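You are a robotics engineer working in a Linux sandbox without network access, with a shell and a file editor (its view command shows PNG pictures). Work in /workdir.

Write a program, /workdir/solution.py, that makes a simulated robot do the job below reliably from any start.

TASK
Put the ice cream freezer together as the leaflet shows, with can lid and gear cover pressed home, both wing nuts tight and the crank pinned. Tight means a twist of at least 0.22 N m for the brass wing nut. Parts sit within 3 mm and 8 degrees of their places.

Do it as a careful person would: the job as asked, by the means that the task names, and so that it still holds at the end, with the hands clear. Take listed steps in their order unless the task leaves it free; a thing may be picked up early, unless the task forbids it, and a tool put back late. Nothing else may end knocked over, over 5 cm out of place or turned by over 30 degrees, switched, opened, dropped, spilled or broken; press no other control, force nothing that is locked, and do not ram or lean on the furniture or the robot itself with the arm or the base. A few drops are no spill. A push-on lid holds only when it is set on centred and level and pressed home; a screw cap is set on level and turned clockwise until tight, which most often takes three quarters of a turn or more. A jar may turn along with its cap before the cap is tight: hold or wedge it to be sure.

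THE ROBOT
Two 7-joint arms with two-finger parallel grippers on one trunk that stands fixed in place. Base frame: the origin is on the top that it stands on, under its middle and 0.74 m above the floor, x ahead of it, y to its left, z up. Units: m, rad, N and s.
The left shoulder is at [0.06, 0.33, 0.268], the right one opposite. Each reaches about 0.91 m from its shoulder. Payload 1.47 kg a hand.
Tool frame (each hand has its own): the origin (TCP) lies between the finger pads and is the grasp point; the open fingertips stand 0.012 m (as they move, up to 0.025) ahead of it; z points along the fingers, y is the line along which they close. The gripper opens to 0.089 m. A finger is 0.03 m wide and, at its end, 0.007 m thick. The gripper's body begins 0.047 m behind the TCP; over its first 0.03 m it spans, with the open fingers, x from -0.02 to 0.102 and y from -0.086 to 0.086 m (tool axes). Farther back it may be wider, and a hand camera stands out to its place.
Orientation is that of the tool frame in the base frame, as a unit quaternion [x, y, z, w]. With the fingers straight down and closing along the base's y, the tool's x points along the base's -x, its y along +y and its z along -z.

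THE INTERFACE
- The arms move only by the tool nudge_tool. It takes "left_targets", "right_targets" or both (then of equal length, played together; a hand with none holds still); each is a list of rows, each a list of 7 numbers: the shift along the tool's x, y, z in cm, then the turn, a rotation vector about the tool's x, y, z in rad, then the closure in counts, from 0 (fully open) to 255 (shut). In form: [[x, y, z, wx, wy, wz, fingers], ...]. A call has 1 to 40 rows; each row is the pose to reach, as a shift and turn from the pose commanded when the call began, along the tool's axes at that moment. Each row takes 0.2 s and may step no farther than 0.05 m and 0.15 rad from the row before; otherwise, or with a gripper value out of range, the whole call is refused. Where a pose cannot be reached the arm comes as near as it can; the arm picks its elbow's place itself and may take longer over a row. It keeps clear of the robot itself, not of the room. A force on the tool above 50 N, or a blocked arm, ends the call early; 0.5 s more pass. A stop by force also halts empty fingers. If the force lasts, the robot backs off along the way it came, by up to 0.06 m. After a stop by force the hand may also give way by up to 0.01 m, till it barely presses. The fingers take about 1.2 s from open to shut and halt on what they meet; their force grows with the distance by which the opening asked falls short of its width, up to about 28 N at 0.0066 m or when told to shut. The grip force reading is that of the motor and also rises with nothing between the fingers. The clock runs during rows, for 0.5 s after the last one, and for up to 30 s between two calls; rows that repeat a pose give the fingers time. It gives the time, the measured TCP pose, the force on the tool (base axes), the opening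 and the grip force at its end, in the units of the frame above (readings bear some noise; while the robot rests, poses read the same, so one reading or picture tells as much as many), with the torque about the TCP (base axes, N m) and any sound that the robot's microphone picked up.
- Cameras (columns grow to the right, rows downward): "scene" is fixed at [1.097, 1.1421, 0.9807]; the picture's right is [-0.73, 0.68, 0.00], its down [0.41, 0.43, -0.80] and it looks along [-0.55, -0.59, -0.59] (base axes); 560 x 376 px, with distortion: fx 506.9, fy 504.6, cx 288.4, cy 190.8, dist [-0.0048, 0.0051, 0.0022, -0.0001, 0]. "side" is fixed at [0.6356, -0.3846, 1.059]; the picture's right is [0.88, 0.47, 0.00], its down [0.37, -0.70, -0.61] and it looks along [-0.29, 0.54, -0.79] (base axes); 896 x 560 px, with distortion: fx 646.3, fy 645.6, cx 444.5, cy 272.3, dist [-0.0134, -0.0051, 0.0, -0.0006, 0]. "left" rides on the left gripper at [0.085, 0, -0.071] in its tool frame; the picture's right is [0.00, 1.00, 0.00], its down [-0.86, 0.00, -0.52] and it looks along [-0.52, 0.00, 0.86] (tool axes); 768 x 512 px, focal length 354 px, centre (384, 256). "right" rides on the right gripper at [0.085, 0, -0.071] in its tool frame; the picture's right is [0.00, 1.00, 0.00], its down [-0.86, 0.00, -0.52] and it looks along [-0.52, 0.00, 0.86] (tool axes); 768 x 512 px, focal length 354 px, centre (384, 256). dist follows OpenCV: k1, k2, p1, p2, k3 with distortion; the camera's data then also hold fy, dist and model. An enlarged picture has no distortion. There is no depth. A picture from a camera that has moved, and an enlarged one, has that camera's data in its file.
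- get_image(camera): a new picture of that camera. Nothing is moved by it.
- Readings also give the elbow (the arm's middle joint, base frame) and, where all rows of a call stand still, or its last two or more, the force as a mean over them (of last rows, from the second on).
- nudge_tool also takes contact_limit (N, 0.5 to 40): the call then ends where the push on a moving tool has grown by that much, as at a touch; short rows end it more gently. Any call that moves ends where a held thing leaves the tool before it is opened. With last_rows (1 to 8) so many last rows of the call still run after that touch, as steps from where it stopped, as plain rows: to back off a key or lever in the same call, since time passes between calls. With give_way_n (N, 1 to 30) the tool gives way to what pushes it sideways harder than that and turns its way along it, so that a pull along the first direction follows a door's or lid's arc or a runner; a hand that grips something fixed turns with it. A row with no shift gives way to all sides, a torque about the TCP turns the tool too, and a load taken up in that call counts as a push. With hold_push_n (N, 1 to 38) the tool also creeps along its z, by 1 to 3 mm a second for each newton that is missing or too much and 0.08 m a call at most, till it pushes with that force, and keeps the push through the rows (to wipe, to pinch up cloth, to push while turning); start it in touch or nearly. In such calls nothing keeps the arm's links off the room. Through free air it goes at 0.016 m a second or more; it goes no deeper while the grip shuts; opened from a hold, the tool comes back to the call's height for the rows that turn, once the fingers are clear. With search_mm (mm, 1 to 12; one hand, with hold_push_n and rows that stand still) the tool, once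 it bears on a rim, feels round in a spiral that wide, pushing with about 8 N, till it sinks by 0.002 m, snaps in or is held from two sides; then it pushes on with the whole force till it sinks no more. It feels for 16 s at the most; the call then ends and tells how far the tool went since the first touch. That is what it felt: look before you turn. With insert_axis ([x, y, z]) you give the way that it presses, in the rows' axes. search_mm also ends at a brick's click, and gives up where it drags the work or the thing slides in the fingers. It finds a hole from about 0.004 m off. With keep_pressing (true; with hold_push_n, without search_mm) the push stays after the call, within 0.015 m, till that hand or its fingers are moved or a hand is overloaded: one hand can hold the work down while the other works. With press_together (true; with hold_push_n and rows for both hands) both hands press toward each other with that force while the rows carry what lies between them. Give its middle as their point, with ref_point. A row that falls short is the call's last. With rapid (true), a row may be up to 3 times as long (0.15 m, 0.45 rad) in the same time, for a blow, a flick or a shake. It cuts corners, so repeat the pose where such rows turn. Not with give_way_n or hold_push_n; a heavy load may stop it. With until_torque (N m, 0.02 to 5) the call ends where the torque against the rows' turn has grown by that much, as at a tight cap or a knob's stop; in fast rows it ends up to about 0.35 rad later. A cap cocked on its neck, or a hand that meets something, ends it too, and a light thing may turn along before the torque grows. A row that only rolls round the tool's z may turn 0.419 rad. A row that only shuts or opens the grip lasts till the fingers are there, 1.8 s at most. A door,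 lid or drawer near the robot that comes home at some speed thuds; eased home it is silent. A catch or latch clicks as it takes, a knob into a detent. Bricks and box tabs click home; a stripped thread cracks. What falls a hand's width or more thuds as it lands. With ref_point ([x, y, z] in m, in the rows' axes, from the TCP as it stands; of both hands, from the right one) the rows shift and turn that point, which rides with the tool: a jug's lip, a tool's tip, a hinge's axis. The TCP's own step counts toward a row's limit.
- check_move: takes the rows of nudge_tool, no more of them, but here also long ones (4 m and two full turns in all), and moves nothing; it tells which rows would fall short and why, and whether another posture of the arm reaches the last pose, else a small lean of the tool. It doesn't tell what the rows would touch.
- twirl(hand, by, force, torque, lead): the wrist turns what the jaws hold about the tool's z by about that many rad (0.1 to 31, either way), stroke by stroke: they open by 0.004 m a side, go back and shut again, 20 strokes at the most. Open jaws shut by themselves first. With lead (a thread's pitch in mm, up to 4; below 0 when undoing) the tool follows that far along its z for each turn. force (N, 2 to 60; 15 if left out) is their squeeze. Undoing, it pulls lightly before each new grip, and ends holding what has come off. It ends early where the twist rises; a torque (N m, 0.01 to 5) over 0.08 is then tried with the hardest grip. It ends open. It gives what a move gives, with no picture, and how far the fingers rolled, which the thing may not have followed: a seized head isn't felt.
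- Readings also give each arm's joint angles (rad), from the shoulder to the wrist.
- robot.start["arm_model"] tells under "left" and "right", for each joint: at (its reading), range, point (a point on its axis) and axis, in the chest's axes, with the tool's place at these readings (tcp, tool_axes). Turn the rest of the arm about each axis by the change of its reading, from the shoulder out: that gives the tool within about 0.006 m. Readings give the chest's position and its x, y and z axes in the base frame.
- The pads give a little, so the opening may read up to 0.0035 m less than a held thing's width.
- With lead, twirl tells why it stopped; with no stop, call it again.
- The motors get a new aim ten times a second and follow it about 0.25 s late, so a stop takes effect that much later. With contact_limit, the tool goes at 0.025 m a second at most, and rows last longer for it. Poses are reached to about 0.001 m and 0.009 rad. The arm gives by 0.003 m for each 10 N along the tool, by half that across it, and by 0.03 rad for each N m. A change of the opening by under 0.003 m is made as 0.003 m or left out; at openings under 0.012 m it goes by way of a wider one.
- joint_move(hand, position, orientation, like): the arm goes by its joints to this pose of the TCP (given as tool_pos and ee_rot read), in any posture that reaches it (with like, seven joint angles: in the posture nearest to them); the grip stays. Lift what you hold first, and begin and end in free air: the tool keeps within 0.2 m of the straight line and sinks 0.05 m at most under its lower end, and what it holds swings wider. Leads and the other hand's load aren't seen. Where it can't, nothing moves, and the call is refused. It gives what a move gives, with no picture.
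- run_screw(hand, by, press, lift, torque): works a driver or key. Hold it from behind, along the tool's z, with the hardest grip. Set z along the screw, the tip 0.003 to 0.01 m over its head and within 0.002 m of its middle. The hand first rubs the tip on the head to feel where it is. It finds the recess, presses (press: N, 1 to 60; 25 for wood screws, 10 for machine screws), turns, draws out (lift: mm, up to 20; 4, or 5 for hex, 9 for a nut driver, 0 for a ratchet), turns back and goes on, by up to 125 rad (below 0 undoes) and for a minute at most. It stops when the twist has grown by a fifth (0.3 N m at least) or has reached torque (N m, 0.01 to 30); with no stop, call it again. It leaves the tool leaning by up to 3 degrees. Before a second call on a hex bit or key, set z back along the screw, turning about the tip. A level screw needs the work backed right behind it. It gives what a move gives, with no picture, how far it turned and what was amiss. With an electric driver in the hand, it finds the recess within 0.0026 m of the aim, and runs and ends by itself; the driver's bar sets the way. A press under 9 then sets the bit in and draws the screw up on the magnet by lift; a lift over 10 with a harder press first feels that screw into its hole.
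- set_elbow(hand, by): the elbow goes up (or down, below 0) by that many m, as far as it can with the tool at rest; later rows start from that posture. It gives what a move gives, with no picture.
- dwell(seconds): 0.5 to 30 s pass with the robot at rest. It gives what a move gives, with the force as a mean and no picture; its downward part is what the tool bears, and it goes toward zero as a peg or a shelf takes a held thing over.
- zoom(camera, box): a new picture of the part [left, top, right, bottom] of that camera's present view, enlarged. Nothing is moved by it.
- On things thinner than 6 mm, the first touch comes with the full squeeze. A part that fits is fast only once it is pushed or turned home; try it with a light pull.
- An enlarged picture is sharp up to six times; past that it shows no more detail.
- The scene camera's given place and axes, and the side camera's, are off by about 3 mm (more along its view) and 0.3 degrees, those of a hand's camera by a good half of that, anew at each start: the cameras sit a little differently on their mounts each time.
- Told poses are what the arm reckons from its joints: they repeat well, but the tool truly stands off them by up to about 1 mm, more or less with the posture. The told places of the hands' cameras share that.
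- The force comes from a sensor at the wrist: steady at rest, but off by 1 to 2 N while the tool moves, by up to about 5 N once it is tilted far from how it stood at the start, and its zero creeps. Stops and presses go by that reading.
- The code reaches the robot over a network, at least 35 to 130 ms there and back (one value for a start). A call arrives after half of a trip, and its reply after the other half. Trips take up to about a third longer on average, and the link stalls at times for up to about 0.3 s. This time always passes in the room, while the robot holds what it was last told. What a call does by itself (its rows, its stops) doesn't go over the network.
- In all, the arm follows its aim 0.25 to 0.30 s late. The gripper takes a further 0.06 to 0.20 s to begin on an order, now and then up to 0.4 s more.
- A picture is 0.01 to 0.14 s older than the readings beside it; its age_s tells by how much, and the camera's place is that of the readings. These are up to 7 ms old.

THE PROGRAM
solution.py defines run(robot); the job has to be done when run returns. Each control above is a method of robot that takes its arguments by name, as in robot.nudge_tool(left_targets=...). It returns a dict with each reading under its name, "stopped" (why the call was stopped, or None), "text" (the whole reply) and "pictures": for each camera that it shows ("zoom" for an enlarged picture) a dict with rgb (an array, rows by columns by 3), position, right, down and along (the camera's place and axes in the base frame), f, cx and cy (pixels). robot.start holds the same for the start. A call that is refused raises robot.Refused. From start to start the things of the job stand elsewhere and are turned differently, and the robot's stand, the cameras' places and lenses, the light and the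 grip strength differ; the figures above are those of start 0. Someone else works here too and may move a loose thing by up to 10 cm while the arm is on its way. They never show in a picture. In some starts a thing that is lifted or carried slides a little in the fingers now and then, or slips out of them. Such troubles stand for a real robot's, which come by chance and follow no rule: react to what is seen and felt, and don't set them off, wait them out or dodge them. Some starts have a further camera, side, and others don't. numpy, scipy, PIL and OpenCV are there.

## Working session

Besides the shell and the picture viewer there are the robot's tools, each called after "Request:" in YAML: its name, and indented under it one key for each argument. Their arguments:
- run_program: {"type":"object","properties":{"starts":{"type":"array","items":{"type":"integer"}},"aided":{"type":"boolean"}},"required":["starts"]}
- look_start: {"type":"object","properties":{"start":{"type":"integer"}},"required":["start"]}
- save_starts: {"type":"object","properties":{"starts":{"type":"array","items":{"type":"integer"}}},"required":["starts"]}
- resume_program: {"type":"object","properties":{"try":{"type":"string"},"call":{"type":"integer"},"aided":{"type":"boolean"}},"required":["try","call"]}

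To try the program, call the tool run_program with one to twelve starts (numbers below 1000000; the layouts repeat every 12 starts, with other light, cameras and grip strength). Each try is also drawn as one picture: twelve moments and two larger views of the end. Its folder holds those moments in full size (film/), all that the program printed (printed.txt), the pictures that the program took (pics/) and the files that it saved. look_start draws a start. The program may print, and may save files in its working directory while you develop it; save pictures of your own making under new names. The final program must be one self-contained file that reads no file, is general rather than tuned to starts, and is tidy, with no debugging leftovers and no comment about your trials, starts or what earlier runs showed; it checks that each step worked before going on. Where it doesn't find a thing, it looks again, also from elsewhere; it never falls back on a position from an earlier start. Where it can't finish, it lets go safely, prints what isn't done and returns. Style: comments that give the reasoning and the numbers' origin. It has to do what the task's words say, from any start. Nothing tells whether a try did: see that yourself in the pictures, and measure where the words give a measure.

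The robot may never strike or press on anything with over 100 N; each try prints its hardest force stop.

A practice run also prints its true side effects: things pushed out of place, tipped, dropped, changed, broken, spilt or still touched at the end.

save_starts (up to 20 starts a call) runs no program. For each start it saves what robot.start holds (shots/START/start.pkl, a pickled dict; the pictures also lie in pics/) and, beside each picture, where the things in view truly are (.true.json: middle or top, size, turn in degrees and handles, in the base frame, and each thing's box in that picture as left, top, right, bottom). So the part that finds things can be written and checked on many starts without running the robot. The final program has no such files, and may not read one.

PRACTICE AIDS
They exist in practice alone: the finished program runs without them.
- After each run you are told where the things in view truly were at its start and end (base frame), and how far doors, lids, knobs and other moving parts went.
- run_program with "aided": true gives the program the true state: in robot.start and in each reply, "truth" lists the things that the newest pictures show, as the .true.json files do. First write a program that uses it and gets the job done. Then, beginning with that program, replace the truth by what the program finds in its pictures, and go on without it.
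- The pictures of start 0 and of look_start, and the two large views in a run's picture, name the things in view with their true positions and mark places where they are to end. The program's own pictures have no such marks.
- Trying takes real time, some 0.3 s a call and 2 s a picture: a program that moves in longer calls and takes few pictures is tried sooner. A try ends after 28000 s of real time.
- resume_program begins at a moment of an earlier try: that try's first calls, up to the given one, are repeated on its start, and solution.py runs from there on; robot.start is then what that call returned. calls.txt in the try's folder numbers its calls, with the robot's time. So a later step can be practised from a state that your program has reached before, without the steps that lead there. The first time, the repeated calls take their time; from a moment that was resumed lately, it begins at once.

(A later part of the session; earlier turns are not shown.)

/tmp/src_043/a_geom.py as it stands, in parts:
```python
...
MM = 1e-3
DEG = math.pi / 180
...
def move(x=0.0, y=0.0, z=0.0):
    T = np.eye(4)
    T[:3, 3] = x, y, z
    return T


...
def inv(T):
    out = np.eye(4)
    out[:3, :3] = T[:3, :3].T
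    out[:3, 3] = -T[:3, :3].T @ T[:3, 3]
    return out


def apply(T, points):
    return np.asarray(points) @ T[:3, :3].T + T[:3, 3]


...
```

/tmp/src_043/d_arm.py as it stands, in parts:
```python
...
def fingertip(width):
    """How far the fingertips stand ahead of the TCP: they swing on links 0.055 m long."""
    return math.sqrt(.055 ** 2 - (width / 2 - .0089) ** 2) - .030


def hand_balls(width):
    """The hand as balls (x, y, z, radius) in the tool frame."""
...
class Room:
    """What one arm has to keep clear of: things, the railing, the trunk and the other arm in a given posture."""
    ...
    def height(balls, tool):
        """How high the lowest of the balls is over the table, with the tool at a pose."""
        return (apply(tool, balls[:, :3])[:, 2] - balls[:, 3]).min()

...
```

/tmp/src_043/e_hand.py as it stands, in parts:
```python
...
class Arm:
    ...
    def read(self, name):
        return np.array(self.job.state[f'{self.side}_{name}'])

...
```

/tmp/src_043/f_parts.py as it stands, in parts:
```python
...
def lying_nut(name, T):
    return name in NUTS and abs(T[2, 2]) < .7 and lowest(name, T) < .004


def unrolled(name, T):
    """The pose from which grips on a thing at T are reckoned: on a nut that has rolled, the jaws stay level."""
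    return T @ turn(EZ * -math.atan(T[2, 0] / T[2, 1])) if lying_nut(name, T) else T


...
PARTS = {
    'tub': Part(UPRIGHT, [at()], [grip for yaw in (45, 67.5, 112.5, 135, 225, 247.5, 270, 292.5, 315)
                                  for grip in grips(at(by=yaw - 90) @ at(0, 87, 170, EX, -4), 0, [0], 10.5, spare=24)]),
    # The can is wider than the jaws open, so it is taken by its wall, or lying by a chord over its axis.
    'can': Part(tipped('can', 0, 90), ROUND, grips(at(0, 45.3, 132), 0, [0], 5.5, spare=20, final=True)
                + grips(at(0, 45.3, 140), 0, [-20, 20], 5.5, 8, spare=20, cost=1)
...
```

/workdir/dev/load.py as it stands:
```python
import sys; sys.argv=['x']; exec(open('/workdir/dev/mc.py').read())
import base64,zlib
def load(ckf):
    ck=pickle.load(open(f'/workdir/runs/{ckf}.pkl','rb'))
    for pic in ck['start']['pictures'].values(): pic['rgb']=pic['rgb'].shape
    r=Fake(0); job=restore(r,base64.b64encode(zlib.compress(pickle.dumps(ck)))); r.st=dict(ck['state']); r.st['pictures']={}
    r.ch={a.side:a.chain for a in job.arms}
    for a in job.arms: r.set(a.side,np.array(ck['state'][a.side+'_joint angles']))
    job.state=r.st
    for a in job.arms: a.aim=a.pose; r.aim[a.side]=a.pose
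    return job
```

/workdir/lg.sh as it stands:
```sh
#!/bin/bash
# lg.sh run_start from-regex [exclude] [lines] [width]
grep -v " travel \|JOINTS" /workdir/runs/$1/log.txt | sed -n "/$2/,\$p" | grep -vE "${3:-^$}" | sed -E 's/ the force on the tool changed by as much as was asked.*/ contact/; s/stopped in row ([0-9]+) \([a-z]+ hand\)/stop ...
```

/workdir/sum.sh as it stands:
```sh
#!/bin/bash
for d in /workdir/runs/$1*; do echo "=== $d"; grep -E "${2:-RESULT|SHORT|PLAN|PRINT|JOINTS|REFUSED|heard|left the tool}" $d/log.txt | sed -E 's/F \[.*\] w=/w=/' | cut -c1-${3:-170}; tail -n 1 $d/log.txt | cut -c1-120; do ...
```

Request:
run_program:
  starts: [79,82,85,78]

```text
start 79: the program ran to its end; ended at 1450 s after 802 calls; force stops 0; side effects: none; picture: runs/044_start79/film.png
truly, at the start (base frame, m): ice cream tub middle [0.27, 0.251, 0.11], turned 90.0 degrees; cream can middle [0.165, 0.066, 0.078], turned 6.0 degrees; ice cream dasher middle [0.377, 0.034, 0.032], turned -77.0 degrees; gear frame middle [0.266, 0.451, 0.016], turned 91.0 degrees; bevel gear middle [0.175, 0.64, 0.013], turned 49.0 degrees; freezer crank middle [0.401, 0.502, 0.013], turned 87.0 degrees; crank pin middle [0.473, 0.339, 0.02], turned -175.0 degrees; cream can lid middle [0.234, -0.084, 0.014], turned 75.0 degrees; brass wing nut middle [0.447, 0.209, 0.009], turned 6.0 degrees; brass wing nut middle [0.427, 0.262, 0.009], turned 28.0 degrees; gear cover middle [0.295, 0.648, 0.018], turned 112.0 degrees; leaflet middle [-0.011, 0.695, 0.133], turned 83.0 degrees
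truly, at the end (base frame, m): ice cream tub middle [0.276, 0.22, 0.11], turned 98.0 degrees; cream can middle [0.276, 0.219, 0.102], turned -17.0 degrees; ice cream dasher middle [0.277, 0.219, 0.131], turned -20.0 degrees; gear frame middle [0.268, 0.272, 0.216], turned 99.0 degrees; bevel gear middle [0.276, 0.22, 0.223], turned 16.0 degrees; freezer crank middle [0.256, 0.356, 0.18], turned 99.0 degrees; crank pin middle [0.257, 0.345, 0.225], turned -166.0 degrees; cream can lid middle [0.276, 0.219, 0.184], turned 111.0 degrees; brass wing nut middle [0.171, 0.203, 0.222], turned -95.0 degrees; brass wing nut middle [0.381, 0.235, 0.222], turned -66.0 degrees; gear cover middle [0.276, 0.22, 0.244], turned 31.0 degrees; leaflet middle [-0.011, 0.695, 0.133], turned 83.0 degrees; pin block middle [0.382, 0.57, 0.014], turned 90.0 degrees
the dasher is not where it was; trying again
the gear does not go home; trying again
the gear does not go home; trying again
the freezer is put together

start 82: the program ran to its end; ended at 1201 s after 722 calls; force stops 0; side effects: none; picture: runs/044_start82/film.png
truly, at the start (base frame, m): ice cream tub middle [0.27, 0.251, 0.11], turned 90.0 degrees; cream can middle [0.153, 0.036, 0.078], turned 16.0 degrees; ice cream dasher middle [0.341, 0.009, 0.032], turned -109.0 degrees; gear frame middle [0.265, 0.463, 0.016], turned 90.0 degrees; bevel gear middle [0.204, 0.619, 0.013], turned -176.0 degrees; freezer crank middle [0.337, 0.496, 0.013], turned 95.0 degrees; crank pin middle [0.335, 0.642, 0.02], turned 142.0 degrees; cream can lid middle [0.19, -0.153, 0.014], turned -92.0 degrees; brass wing nut middle [0.429, 0.464, 0.009], turned 95.0 degrees; brass wing nut middle [0.435, 0.297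, 0.009], turned 26.0 degrees; gear cover middle [0.076, 0.532, 0.018], turned 148.0 degrees; leaflet middle [-0.1, 0.588, 0.133], turned 86.0 degrees
truly, at the end (base frame, m): ice cream tub middle [0.286, 0.219, 0.11], turned 89.0 degrees; cream can middle [0.287, 0.218, 0.102], turned 45.0 degrees; ice cream dasher middle [0.287, 0.217, 0.131], turned 44.0 degrees; gear frame middle [0.287, 0.271, 0.216], turned 89.0 degrees; bevel gear middle [0.287, 0.218, 0.223], turned 93.0 degrees; freezer crank middle [0.288, 0.356, 0.18], turned 89.0 degrees; crank pin middle [0.288, 0.345, 0.225], turned 111.0 degrees; cream can lid middle [0.287, 0.218, 0.184], turned -32.0 degrees; brass wing nut middle [0.18, 0.219, 0.222], turned -163.0 degrees; brass wing nut middle [0.392, 0.217, 0.222], turned 11.0 degrees; gear cover middle [0.287, 0.218, 0.244], turned 117.0 degrees; pin block middle [0.382, 0.57, 0.014], turned 90.0 degrees
the freezer is put together

start 85: the program ran to its end; ended at 1334 s after 795 calls; force stops 0; side effects: none; picture: runs/044_start85/film.png
truly, at the start (base frame, m): ice cream tub middle [0.251, 0.315, 0.11], turned 90.0 degrees; cream can middle [0.201, 0.135, 0.078], turned 95.0 degrees; ice cream dasher middle [0.348, 0.043, 0.032], turned -110.0 degrees; gear frame middle [0.215, 0.513, 0.016], turned 90.0 degrees; bevel gear middle [0.09, 0.683, 0.013], turned 26.0 degrees; freezer crank middle [0.383, 0.546, 0.013], turned 100.0 degrees; crank pin middle [0.175, 0.675, 0.02], turned -75.0 degrees; cream can lid middle [0.038, 0.156, 0.014], turned 78.0 degrees; brass wing nut middle [0.411, 0.23, 0.009], turned -115.0 degrees; brass wing nut middle [0.414, 0.444, 0.009], turned -165.0 degrees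; gear cover middle [0.401, 0.724, 0.018], turned 91.0 degrees; leaflet middle [-0.121, 0.594, 0.133], turned 86.0 degrees; pin block middle [0.332, 0.62, 0.014], turned 90.0 degrees
truly, at the end (base frame, m): ice cream tub middle [0.276, 0.287, 0.11], turned 111.0 degrees; cream can middle [0.277, 0.287, 0.102], turned 87.0 degrees; ice cream dasher middle [0.277, 0.287, 0.131], turned 66.0 degrees; gear frame middle [0.258, 0.336, 0.216], turned 111.0 degrees; bevel gear middle [0.277, 0.286, 0.223], turned -47.0 degrees; freezer crank middle [0.227, 0.415, 0.18], turned 111.0 degrees; crank pin middle [0.232, 0.404, 0.225], turned -116.0 degrees; cream can lid middle [0.277, 0.287, 0.184], turned 42.0 degrees; brass wing nut middle [0.177, 0.248, 0.222], turned -135.0 degrees; brass wing nut middle [0.375, 0.324, 0.222], turned -172.0 degrees; gear cover middle [0.277, 0.286, 0.244], turned 23.0 degrees; pin block middle [0.332, 0.62, 0.014], turned 90.0 degrees
the can is not where it was; trying again
the freezer is put together

start 78: the program ran to its end; ended at 1800 s after 940 calls; force stops 0; side effects: none; picture: runs/044_start78/film.png
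truly, at the start (base frame, m): ice cream tub middle [0.388, 0.039, 0.11], turned 40.0 degrees; cream can middle [0.134, 0.143, 0.078], turned 47.0 degrees; ice cream dasher middle [0.282, -0.201, 0.032], turned -130.0 degrees; gear frame middle [0.485, 0.259, 0.016], turned 40.0 degrees; bevel gear middle [0.701, 0.127, 0.013], turned 118.0 degrees; freezer crank middle [0.587, 0.242, 0.013], turned 64.0 degrees; crank pin middle [0.672, 0.308, 0.02], turned -136.0 degrees; cream can lid middle [0.133, -0.072, 0.014], turned -104.0 degrees; brass wing nut middle [0.483, -0.105, 0.009], turned -97.0 degrees; brass wing nut middle [0.422, -0.185, 0.009], turned -52.0 degrees; gear cover middle [0.629, 0.382, 0.018], turned 4.0 degrees; leaflet middle [0.322, 0.54, 0.133], turned 45.0 degrees; pin block middle [0.672, 0.206, 0.014], turned 45.0 degrees
truly, at the end (base frame, m): ice cream tub middle [0.387, 0.038, 0.11], turned 40.0 degrees; cream can middle [0.387, 0.036, 0.102], turned -9.0 degrees; ice cream dasher middle [0.387, 0.037, 0.131], turned 174.0 degrees; gear frame middle [0.427, 0.071, 0.216], turned 40.0 degrees; bevel gear middle [0.386, 0.037, 0.223], turned 109.0 degrees; freezer crank middle [0.492, 0.126, 0.18], turned 40.0 degrees; crank pin middle [0.483, 0.118, 0.225], turned 174.0 degrees; cream can lid middle [0.387, 0.036, 0.184], turned -58.0 degrees; brass wing nut middle [0.318, 0.118, 0.222], turned -7.0 degrees; brass wing nut middle [0.455, -0.044, 0.222], turned 64.0 degrees; gear cover middle [0.387, 0.037, 0.244], turned -45.0 degrees; leaflet middle [0.322, 0.54, 0.133], turned 45.0 degrees
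the can is not where it was; trying again
the lid lies otherwise than was thought; trying again
the fingers miss the nut 1; trying again
the nut 1 lies otherwise than was thought; trying again
the fingers miss the nut 1; trying again
the nut 1 lies otherwise than was thought; trying again
the fingers miss the nut 1; trying again
the nut 1 lies otherwise than was thought; trying again
the nut 1 is not where it was; trying again
the freezer is put together
```

```bash
cd /workdir; ./sum.sh 044 "leant|REFUSED|slipped" | cut -c1-200; ./lg.sh 044_start78 "INSTALL nut 1" "screw|stroke" 75 165
```

```text
=== /workdir/runs/044_start78
940 t=1799.8 travel l [513.4 474.2 411.4] F [ 0.3  0.4 -0.5] M [-0.11  0.05  0.  ] w=17.9  
=== /workdir/runs/044_start79
802 t=1450.0 travel l [287.8 758.9 374. ] F [-0.3  0.1  0.1] M [ 0.   -0.04  0.  ] w=18.0  
=== /workdir/runs/044_start82
722 t=1201.1 travel l [287.7 758.4 376. ] F [ 0.4 -0.5  0.6] M [0.09 0.09 0.01] w=18.1  
=== /workdir/runs/044_start85
795 t=1334.0 travel l [283.9 755.2 394.6] F [-1.5  0.  -0.5] M [-0.01 -0.21  0.02] w=18.0  
#### INSTALL nut 1
PLAN nut 1 cost 20.3 right grip 16 stop [186. -50. 9.] 115.1s
282 t=525.5 jaws r [457.8 -558.9 455.4] F [0.4 0.1 0.9] Mz 0.02 w=59.2 
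 fit#66 locate nut n=1 q=[0.78] d= [-0.08 1.94 0.09] r= [0.15 -0.09 0.41]
286 t=531.1 close_in r [499. -107. 58.8] F [0. 0.1 0.3] Mz 0.03 w=59.2 
 fit#67 locate nut n=1 q=[0.75] d= [0.12 -0.23 0.2] r= [-0.07 -0.08 -0.08]
289 t=534.9 close_in r [481.8 -104.4 26.4] F [0.2 0. 0.2] Mz 0.02 w=59.2 cl6 
290 t=536.8 jaws r [482.2 -104.6 27.6] F [1.3 0.2 3.] Mz 0.05 w=48.0 
291 t=538.4 lift r [481.5 -104.9 66.9] F [0.2 0.6 -0.2] Mz 0.06 w=48.0 
 fit#68 rate nut n=1 q=[0.67] d= [0.16 -0.2 0.02] r= [-0.09 0.26 0.11]
 fit#69 rate nut n=1 q=[0.67] d= [0.24 -0.19 -0.01] r= [-0.11 0.26 0.1]
 fit#70 rate nut n=1 q=[0.7] d= [0.18 0.04 -0.06] r= [0.02 0.07 0.12]
 fit#71 rate nut n=1 q=[0.71] d= [0.25 0.05 -0.09] r= [0.03 0.09 0.14]
299 t=565.4 lay r [179.1 -39.7 33.2] F [1.1 -0.3 1.1] Mz 0.08 w=48.0 cl8 
300 t=567.5 lay r [178.7 -39.4 27.9] F [1.1 -0.5 0.8] Mz 0.08 w=48.0 cl3 stop8: contact
301 t=568.6 jaws r [178.7 -39.4 27.9] F [1.1 -0.5 0.8] Mz 0.07 w=59.5 
302 t=570.3 release r [184.2 -47.8 45.6] F [0.7 -0.6 1.1] Mz 0.04 w=59.5 
303 t=571.3 release r [196.5 -69.4 88.9] F [0.9 -0.3 1.1] Mz 0.06 w=59.5 
 fit#72 locate nut n=1 q=[0.38] d= [-2.94 -1.64 -0.05] r= [0.03 0.01 0.38]
 fit#73 locate nut n=1 q=[0.77] d= [-3.02 -1.46 -0.27] r= [8.11 -14.57 0.46]
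PLAN nut 1 cost 22.4 left grip 22 stop [167. -47. 9.] 135.9s
311 t=613.9 jaws l [512.3 474.2 411.8] F [0. 0.2 0.3] Mz 0.01 w=59.2 
 fit#74 locate nut n=1 q=[0.77] d= [-0.28 -0.85 0.18] r= [0.13 -0.03 -0.03]
317 t=624.0 close_in l [182.6 -52.7 61.6] F [-0.2 -0.1 -0.3] Mz 0. w=59.2 
 fit#75 locate nut n=1 q=[0.74] d= [-0.39 0.25 -0.16] r= [0.17 -0.06 -0.23]
320 t=627.9 close_in l [181.5 -50. 23.9] F [0. 0.5 -0.1] Mz 0.01 w=59.2 cl6 
321 t=630.1 jaws l [184. -52.7 29.4] F [3.7 2.6 16.7] Mz -0.02 w=35.5 
322 t=632.0 jaws l [184.5 -52.7 29.7] F [-0.2 0.4 0.4] Mz 0.01 w=59.2 
PRINT the fingers miss the nut 1; trying again
323 t=634.6 recover l [182. -53.2 73.7] F [-0.2 0.4 -0.1] Mz 0.02 w=59.2 cl15 
PLAN nut 1 cost 15.4 left grip 3 stop [180. -40. 0.] 23.0s
324 t=658.4 jaws l [182. -53.2 73.5] F [-0.1 0.6 -0.3] Mz 0.01 w=59.2 
 fit#76 locate nut n=1 q=[0.76] d= [-2.14 -1.15 -0.31] r= [-0.01 -0.19 3.83]
PRINT the nut 1 lies otherwise than was thought; trying again
PLAN nut 1 cost 19.4 left grip 15 stop [186. -50. 9.] 138.3s
329 t=695.7 jaws l [170.7 -32.6 93.6] F [-0.1 0.1 -0.2] Mz 0. w=59.2 
 fit#77 locate nut n=1 q=[0.87] d= [-0.29 0.91 -0.17] r= [0.17 -0.05 0.14]
333 t=700.1 close_in l [183. -54.8 57.8] F [0.2 0.2 -0.3] Mz 0.02 w=59.2 
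 fit#78 locate nut n=1 q=[0.91] d= [0. -0.34 -0.42] r= [0.02 -0.11 -0.11]
336 t=703.8 close_in l [172.9 -41.8 26.8] F [0.5 0.1 0.1] Mz 0.06 w=59.2 cl6 
337 t=706.0 jaws l [173.7 -42.1 28.1] F [0.4 0.3 0.3] Mz 0.03 w=39.0 stop1: the held thing left the tool; the commanded pose is now the measured one
338 t=706.7 jaws l [173.8 -42.4 28.3] F [0.3 0.2 -0.3] Mz 0.03 w=39.0 
339 t=707.9 jaws l [173.8 -42.4 28.3] F [0.1 0.2 0.] Mz 0.02 w=59.2 
PRINT the fingers miss the nut 1; trying again
340 t=710.6 recover l [187.5 -63. 72.4] F [0.5 0.3 0.1] Mz 0.06 w=59.2 cl15 
PLAN nut 1 cost 19.3 left grip 16 stop [186. -50. 9.] 122.4s
341 t=741.4 jaws l [187.5 -62.7 72.2] F [0.3 0.7 -0.2] Mz 0.06 w=59.2 
 fit#79 locate nut n=1 q=[0.2] d= [8.3 -2.7 -0.16] r= [0.04 0.15 -3.82]
 fit#80 locate nut n=1 q=[0.69] d= [4.7 -3.64 -0.65] r= [-0.54 1.35 -27.14]
PRINT the nut 1 lies otherwise than was thought; trying again
PLAN nut 1 cost 20.0 left grip 22 stop [168. -52. 9.] 100.5s
345 t=777.5 jaws l [192. -69.5 88.3] F [0.4 -0.2 -0.2] Mz 0.02 w=59.2 
 fit#81 locate nut n=1 q=[0.77] d= [0.09 0.09 -0.3] r= [-0.21 -0.11 0.43]
349 t=781.3 close_in l [179.9 -57.3 61.3] F [-0.1 0.7 -0.2] Mz 0.01 w=59.2 
 fit#82 locate nut n=1 q=[0.79] d= [-0.17 0.32 -0.46] r= [-0.07 -0.05 -0.13]
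352 t=785.1 close_in l [179.3 -54.6 23.4] F [-0.3 0.5 0.1] Mz 0.01 w=59.2 cl6 
353 t=786.7 jaws l [181.8 -57.5 28.3] F [2.3 1.6 9.] Mz -0.05 w=37.8 
354 t=789.0 jaws l [182.2 -58.1 30.] F [-0.4 0. -0.4] Mz 0.01 w=59.2 
PRINT the fingers miss the nut 1; trying again
355 t=791.6 recover l [180.1 -58.2 74.2] F [-0.1 0.4 -0.4] Mz 0. w=59.2 cl15 
PLAN nut 1 cost 23.0 left grip 12 stop [168. -52. 9.] 109.5s
356 t=822.4 jaws l [180.1 -58.3 74.1] F [-0.2 0.3 0.] Mz 0. w=59.2 
 fit#83 locate nut n=1 q=[0.17] d= [0.68 1.94 0.07] r= [-0.06 -0.08 4.18]
 fit#84 locate nut n=1 q=[0.74] d= [0.17 3.62 -1.41] r= [-30.1 11.6 0.09]
PRINT the nut 1 lies otherwise than was thought; trying again
PLAN nut 1 cost 22.4 right grip 15 stop [270. -146. 9.] 138.6s
363 t=861.6 jaws r [459.8 -558.3 456.] F [-0.3 -0.2 0.9] Mz 0.02 w=59.5 
 fit#85 locate nut n=1 q=[0.9] d= [1.07 0.33 -0.06] r= [-0.28 0.03 -0.72]
369 t=870.0 close_in r [177.5 -31.9 58.9] F [0. -0.1 0.9] Mz 0.02 w=59.5 
 fit#86 locate nut n=1 q=[0.86] d= [-0.36 0.1 -0.08] r= [0.08 0.01 -0.09]
372 t=873.6 close_in r [177.4 -31.9 23.2] F [0.4 0. 1.] Mz 0.02 w=59.5 cl6 
373 t=875.0 jaws r [177.5 -31.8 23.6] F [0.5 0.1 2.] Mz 0.02 w=48.0 
374 t=876.6 lift r [176.8 -31.5 63.] F [-0.3 -0.4 0.9] Mz 0.02 w=48.0 
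 fit#87 rate nut n=1 q=[0.77] d= [-0.07 -0.06 0.26] r= [0.04 0.14 -0.04]
 fit#88 rate nut n=1 q=[0.76] d= [-0.24 -0. 0.41] r= [0.01 0.13 -0.01]
```

```bash
cd /workdir; grep -c "fingers miss" runs/0{3[4-9],4[0-4]}*/log.txt | grep -v ":0"; grep -h "PRINT" runs/0{3[6-9],4[0-4]}*/log.txt | sed 's/nut [12]/nut/' | cut -c1-90 | sort | uniq -c | sort -rn | head -40
cat > /tmp/c5.py <<'EOF'
exec(open('/workdir/dev/load.py').read())
P=PARTS['nut 1']; TIPS=np.array([(23.9,0,17.1),(-23.9,0,17.1)])*MM
for r,T in enumerate(P.rests):
    out=[]
    for k,g in enumerate(P.grips):
        if k<3 or k%2==0: continue
        for tw,twin in enumerate(P.twins):
            tool=unrolled('nut 1',T)@twin@g.pose; h=Room.height(hand_balls(g.width),tool)
            if h<-.001: continue
            tool=move(z=-h if lying_nut('nut 1',T) else max(.001-h,0))@tool
            x,_,z=apply(inv(tool)@T,TIPS).T
            out.append('g%d lean%.0f h%.1f side%.1f tip%.1f'%(k,math.acos(-tool[2,2])/DEG,h*1e3,15-np.abs(x).max()*1e3,(fingertip(g.width)-z.max())*1e3))
    say(r,'; '.join(out))
EOF
timeout 100 python3 /tmp/c5.py
```

```text
runs/034_start49/log.txt:1
runs/034_start50/log.txt:1
runs/034_start52/log.txt:1
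runs/034_start53/log.txt:1
runs/034_start55/log.txt:1
runs/034_start57/log.txt:3
runs/044_start78/log.txt:3
     30 PRINT the freezer is put together
     25 PRINT no hand can take the nut to its place as it lies; trying again
     19 PRINT the frame has swung in the fingers; trying again
     17 PRINT the robot refuses a call: it found no way there; nothing moved; trying again
     17 PRINT the nut is not where it was; trying again
     15 PRINT the crank is not where it was; trying again
      8 PRINT the left arm was stopped on its way: stopped (left hand): the arm was blocked (upper
      6 PRINT the nut is not to be seen; trying again
      6 PRINT the dasher is not where it was; trying again
      6 PRINT the can is not where it was; trying again
      4 PRINT the lid is not where it was; trying again
      4 PRINT the frame does not go home; trying again
      3 PRINT the tub is not where it was; trying again
      3 PRINT the nut lies otherwise than was thought; trying again
      3 PRINT the gear is not where it was; trying again
      3 PRINT the fingers miss the nut; trying again
      3 PRINT the dasher does not go home; trying again
      3 PRINT the crank does not go home; trying again
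      2 PRINT the robot refuses a call: it found no way there; nothing moved
      2 PRINT the pin is not where it was; trying again
      2 PRINT the nut cannot be fitted; not fitted: nut 1, nut 2, gear, cover, crank, pin
      2 PRINT the lid lies otherwise than was thought; trying again
      2 PRINT the gear does not go home; trying again
      2 PRINT the frame is not where it was; trying again
      1 PRINT the right arm was stopped on its way: stopped (right hand): the held thing left the 
      1 PRINT the pin lies otherwise than was thought; trying again
      1 PRINT the nut cannot be fitted; not fitted: nut 2, gear, cover, crank, pin
      1 PRINT the left arm was stopped on its way; trying again
      1 PRINT the left arm was stopped on its way: stopped (left hand): the held thing left the to
      1 PRINT the left arm was stopped on its way: stopped (left hand): the arm was blocked; the c
      1 PRINT the left arm was stopped on its way: stopped (left hand): the arm was blocked (forea
      1 PRINT the frame lies otherwise than was thought; trying again
      1 PRINT the crank cannot be fitted; not fitted: crank, pin
      1 PRINT the cover is not where it was; trying again
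0 g5 lean20 h5.9 side7.4 tip4.4; g5 lean20 h5.9 side7.4 tip4.4; g7 lean28 h2.2 side6.8 tip5.4; g7 lean28 h2.2 side6.8 tip5.4
1 g3 lean0 h0.5 side9.1 tip9.0; g9 lean25 h1.2 side4.0 tip8.8; g11 lean25 h1.2 side4.2 tip8.8; g13 lean60 h0.9 side8.2 tip4.6; g15 lean29 h1.1 side9.6 tip5.8; g17 lean41 h5.5 side7.0 tip6.9; g19 lean33 h5.5 side6.0 tip7.8; g21 lean4 h2.8 side1.8 tip7.2; g23 lean54 h5.3 side6.4 tip7.5
2 g15 lean0 h0.2 side9.1 tip5.0; g21 lean25 h0.9 side2.3 tip5.2; g23 lean25 h0.9 side2.5 tip5.2; g25 lean60 h0.6 side4.7 tip2.6Traceback (most recent call last):
  File "/tmp/c5.py", line 12, in <module>
    out.append('g%d lean%.0f h%.1f side%.1f tip%.1f'%(k,math.acos(-tool[2,2])/DEG,h*1e3,15-np.abs(x).max()*1e3,(fingertip(g.width)-z.max())*1e3))
                                                        ~~~~~~~~~^^^^^^^^^^^^
ValueError: math domain error
```

```bash
cd /workdir; sed -i 's/math.acos(-tool\[2,2\])/math.acos(min(1,-tool[2,2]))/' /tmp/c5.py; timeout 100 python3 /tmp/c5.py | tail -3; ./lg.sh 044_start79 "INSTALL gear" "jaws|close_in" 70 190
```

```text
3 g3 lean0 h0.5 side9.1 tip2.0; g9 lean25 h1.2 side1.1 tip2.5; g11 lean25 h1.2 side1.3 tip2.4; g13 lean60 h0.9 side2.2 tip1.1; g15 lean29 h1.1 side6.2 tip-0.3; g17 lean41 h5.5 side2.4 tip1.6; g19 lean33 h5.5 side2.2 tip1.9; g21 lean4 h2.8 side1.3 tip0.3; g23 lean54 h5.3 side0.8 tip3.4
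4 g3 lean0 h0.5 side9.1 tip2.0; g9 lean25 h1.2 side1.1 tip2.5; g11 lean25 h1.2 side1.3 tip2.4; g13 lean60 h0.9 side2.2 tip1.1; g15 lean29 h1.1 side6.2 tip-0.3; g17 lean41 h5.5 side2.4 tip1.6; g19 lean33 h5.5 side2.2 tip1.9; g21 lean4 h2.8 side1.3 tip0.3; g23 lean54 h5.3 side0.8 tip3.4
5 g25 lean1 h4.1 side4.2 tip2.4; g25 lean1 h4.1 side4.2 tip2.4
#### INSTALL gear
PLAN gear cost 4.3 left grip 0 stop False 1.8s
 fit#149 locate gear n=1 q=[0.68] d= [-0.84 0.77 0.29] r= [-0.13 0.21 -0.]
 fit#150 locate gear n=1 q=[0.73] d= [0.08 -0.06 0.05] r= [-0.14 0.02 0.]
600 t=1123.0 lift l [174.7 640. 83.1] F [-0.2 -0.2 -1.] Mz 0.01 w=19.6 
 fit#151 rate gear n=1 q=[0.8] d= [-0.11 -0.04 0.29] r= [0. 0.1 0.]
 fit#152 rate gear n=1 q=[0.8] d= [-0.14 -0.04 0.32] r= [0.02 0.08 -0.03]
 fit#153 rate gear n=1 q=[0.76] d= [-0.04 0. 0.05] r= [0.01 0.01 -0.03]
 fit#154 rate gear n=1 q=[0.77] d= [-0.05 0. 0.06] r= [0.01 0.01 -0.06]
606 t=1137.3 sight l [237.5 260.7 298.2] F [-0.2 -0.3 -0.8] Mz 0.01 w=19.6 
610 t=1140.4 sight l [197.1 180.6 299.] F [-0.1 0. -0.9] Mz 0.01 w=19.6 
614 t=1143.6 sight l [277.9 221.4 298.8] F [-0.3 -0.2 -1.] Mz 0. w=19.6 
 fit#155 sight frame n=4 q=[0.36 0.51 0.19 0.14] d= [-1.96 0.87 0.85] r= [-0.02 0. -0.6]
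 fit#156 line_up dasher n=4 q=[0.25 0.22 0.37 0.36] d= [-0.06 0.13 0.05] r= [-0.45 -0.17 -0.03]
615 t=1145.7 insert l [276.7 221.4 286.] F [-0.2 -0.3 -0.9] Mz 0.01 w=19.6 cl10 
 fit#157 rate gear n=1 q=[0.78] d= [-0.04 -0.01 0.04] r= [0.05 -0.02 -0.03]
 fit#158 rate gear n=1 q=[0.78] d= [-0.04 -0. 0.05] r= [0.03 -0.02 -0.03]
617 t=1147.2 insert l [276.5 221.4 277.9] F [0. -0.2 -0.9] Mz 0.01 w=19.6 
618 t=1152.8 insert l [276.2 221.1 252.7] F [0.4 -0.9 0.3] Mz 0.01 w=19.6 cl5 stop25: contact
619 t=1154.1 insert l [276.5 220.9 252.7] F [0. -0.5 0.7] Mz 0.02 w=19.6 cl5 stop4: contact
 fit#159 rate gear n=1 q=[0.87] d= [-0.29 0.04 0.24] r= [-0.25 -0.66 -0.02]
 fit#160 rate gear n=1 q=[0.87] d= [-0.37 0.03 0.3] r= [-0.23 -0.75 -0.01]
621 t=1171.7 insert l [276.3 217.4 251.7] F [-4.4 11.7 8.8] Mz 0.03 w=18.5 {'hold_push_n': 7, 'search_mm': 3, 'insert_axis': [-0.004786034659174874, -0.004610975061961541, 0.99997791612676]}
622 t=1173.2 insert l [276.2 218.7 251.5] F [0. 7.5 1.] Mz 0.01 w=18.5 cl5 stop5: contact
SHORT gear 2.149 lean [0.8 -0.2 0.]
PRINT the gear does not go home; trying again
623 t=1176.2 mount l [275.8 215.2 299.3] F [0. -0.1 -1.] Mz 0.01 w=18.5 
 fit#161 rate gear n=1 q=[0.71] d= [-0.16 0.05 1.13] r= [-0.18 0.65 -0.08]
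 fit#162 rate gear n=1 q=[0.72] d= [-0.22 0.05 1.23] r= [-0.21 0.68 -0.02]
629 t=1182.9 sight l [235.3 221.8 299.3] F [-0.1 0.1 -0.8] Mz 0.01 w=18.5 
633 t=1185.9 sight l [235.3 141.6 299.3] F [0. -0.1 -1.] Mz 0. w=18.5 
637 t=1189.1 sight l [275.3 221.8 299.1] F [-0.3 -0.2 -1.] Mz 0.01 w=18.5 
 fit#163 sight frame n=4 q=[0.32 0.41 0.42 0.29] d= [0.11 -0.1 0.43] r= [-0.08 0.04 -0.27]
 fit#164 line_up dasher n=4 q=[0.38 0.41 0.46 0.26] d= [0.03 0.05 0.31] r= [-0.05 0.04 0.02]
638 t=1191.2 insert l [275.7 221.7 284.3] F [-0.2 -0.1 -0.7] Mz 0.01 w=18.5 cl10 
 fit#165 rate gear n=1 q=[0.72] d= [-0.06 -0.02 0.07] r= [0.02 -0.01 -0.02]
 fit#166 rate gear n=1 q=[0.73] d= [-0.08 -0.01 0.08] r= [0.01 -0.02 -0.05]
640 t=1192.7 insert l [276.3 221.3 276.8] F [-0.4 -0.1 -0.8] Mz 0.01 w=18.5 
641 t=1198.4 insert l [275.5 221.3 251.5] F [0.7 -0.6 0.6] Mz 0. w=18.5 cl5 stop26: contact
642 t=1199.9 insert l [275.7 221.2 251.4] F [0.1 -0.4 0.7] Mz 0.01 w=18.5 cl5 stop4: contact
 fit#167 rate gear n=1 q=[0.83] d= [-0.18 0.05 0.13] r= [-0.16 -0.54 0.01]
 fit#168 rate gear n=1 q=[0.85] d= [-0.23 0.05 0.19] r= [-0.18 -0.59 -0.07]
644 t=1217.4 insert l [274.8 220.6 250.8] F [2. -3. 5.6] Mz 0.04 w=18.5 {'hold_push_n': 7, 'search_mm': 3, 'insert_axis': [-0.004727027424716358, -0.013198505255463101, 0.9999017224861384]} 
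645 t=1218.7 insert l [274.8 220.6 250.6] F [2.1 -2.5 0.4] Mz 0.02 w=18.5 cl5 stop4: contact
SHORT gear 2.141 lean [1. -0. 0.]
PRINT the gear does not go home; trying again
646 t=1221.7 mount l [274.3 221.8 298.8] F [-0.3 -0.2 -1.] Mz 0. w=18.5 
 fit#169 rate gear n=1 q=[0.75] d= [0.42 -0.1 0.77] r= [0.56 1.15 -0.11]
 fit#170 rate gear n=1 q=[0.75] d= [0.44 -0.1 0.78] r= [0.55 1.26 -0.04]
652 t=1228.7 sight l [235. 181.5 298.1] F [-0.2 0. -1.] Mz 0.01 w=18.5 
656 t=1231.7 sight l [315.1 141.3 298.7] F [-0.2 0. -0.9] Mz 0. w=18.5 
660 t=1234.8 sight l [275.1 221.6 298.5] F [-0.2 -0.1 -1.1] Mz 0.01 w=18.5 
 fit#171 sight frame n=4 q=[0.69 0.16 0.77 0.54] d= [0.59 -1.27 2.21] r= [0.11 0.13 -0.42]
 fit#172 line_up dasher n=4 q=[0.44 0.28 0.48 0.47] d= [0.01 -0.06 -0.01] r= [0.14 0.06 0.04]
661 t=1236.9 insert l [276.7 219.6 285.9] F [-0.2 -0.1 -0.7] Mz 0.01 w=18.5 cl10 
 fit#173 rate gear n=1 q=[0.76] d= [0.01 -0. 0.01] r= [0.01 0.08 -0.09]
 fit#174 rate gear n=1 q=[0.75] d= [0.04 -0.01 -0.01] r= [0.03 0.13 -0.09]
663 t=1238.4 insert l [277.4 219.9 277.9] F [-0.1 0. -0.7] Mz 0.01 w=18.5 
664 t=1244.4 insert l [276.8 220.1 250.6] F [-0.1 0. 0.5] Mz 0.01 w=18.5 cl5 stop27: contact
SHORT gear 0.7288 lean [1.2 -0.6 0.]
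666 t=1246.8 release l [276. 220.3 270.4] F [-0.2 0.1 0.] Mz 0. w=26.0 
667 t=1247.9 release l [277.2 221.1 320.7] F [0. -0.6 0.4] Mz 0.01 w=26.0 
 fit#175 locate gear n=1 q=[0.8] d= [-0.23 -0.24 -0.03] r= [0.13 0.05 -0.]
RESULT gear in frame [0.6 -0.1 10.7] [0.1 0. -30.2] t=1249 wall 1991 cpu 168 mem 383
#### INSTALL cover
PLAN cover cost 1.1 left grip 0 stop False 1.5s
 fit#176 locate cover n=1 q=[0.8] d= [-0.31 0.83 0.] r= [-0.07 -0.1 -0.]
 fit#177 locate cover n=1 q=[0.75] d= [-0.31 0.29 -0.29] r= [-0.02 0.09 -0.]
680 t=1263.6 lift l [294. 648.3 84.8] F [-0.3 -0.1 -0.4] Mz 0.01 w=17.2 
 fit#178 rate cover n=1 q=[0.76] d= [-0.01 0.34 0.3] r= [0.04 0.06 -0.25]
```

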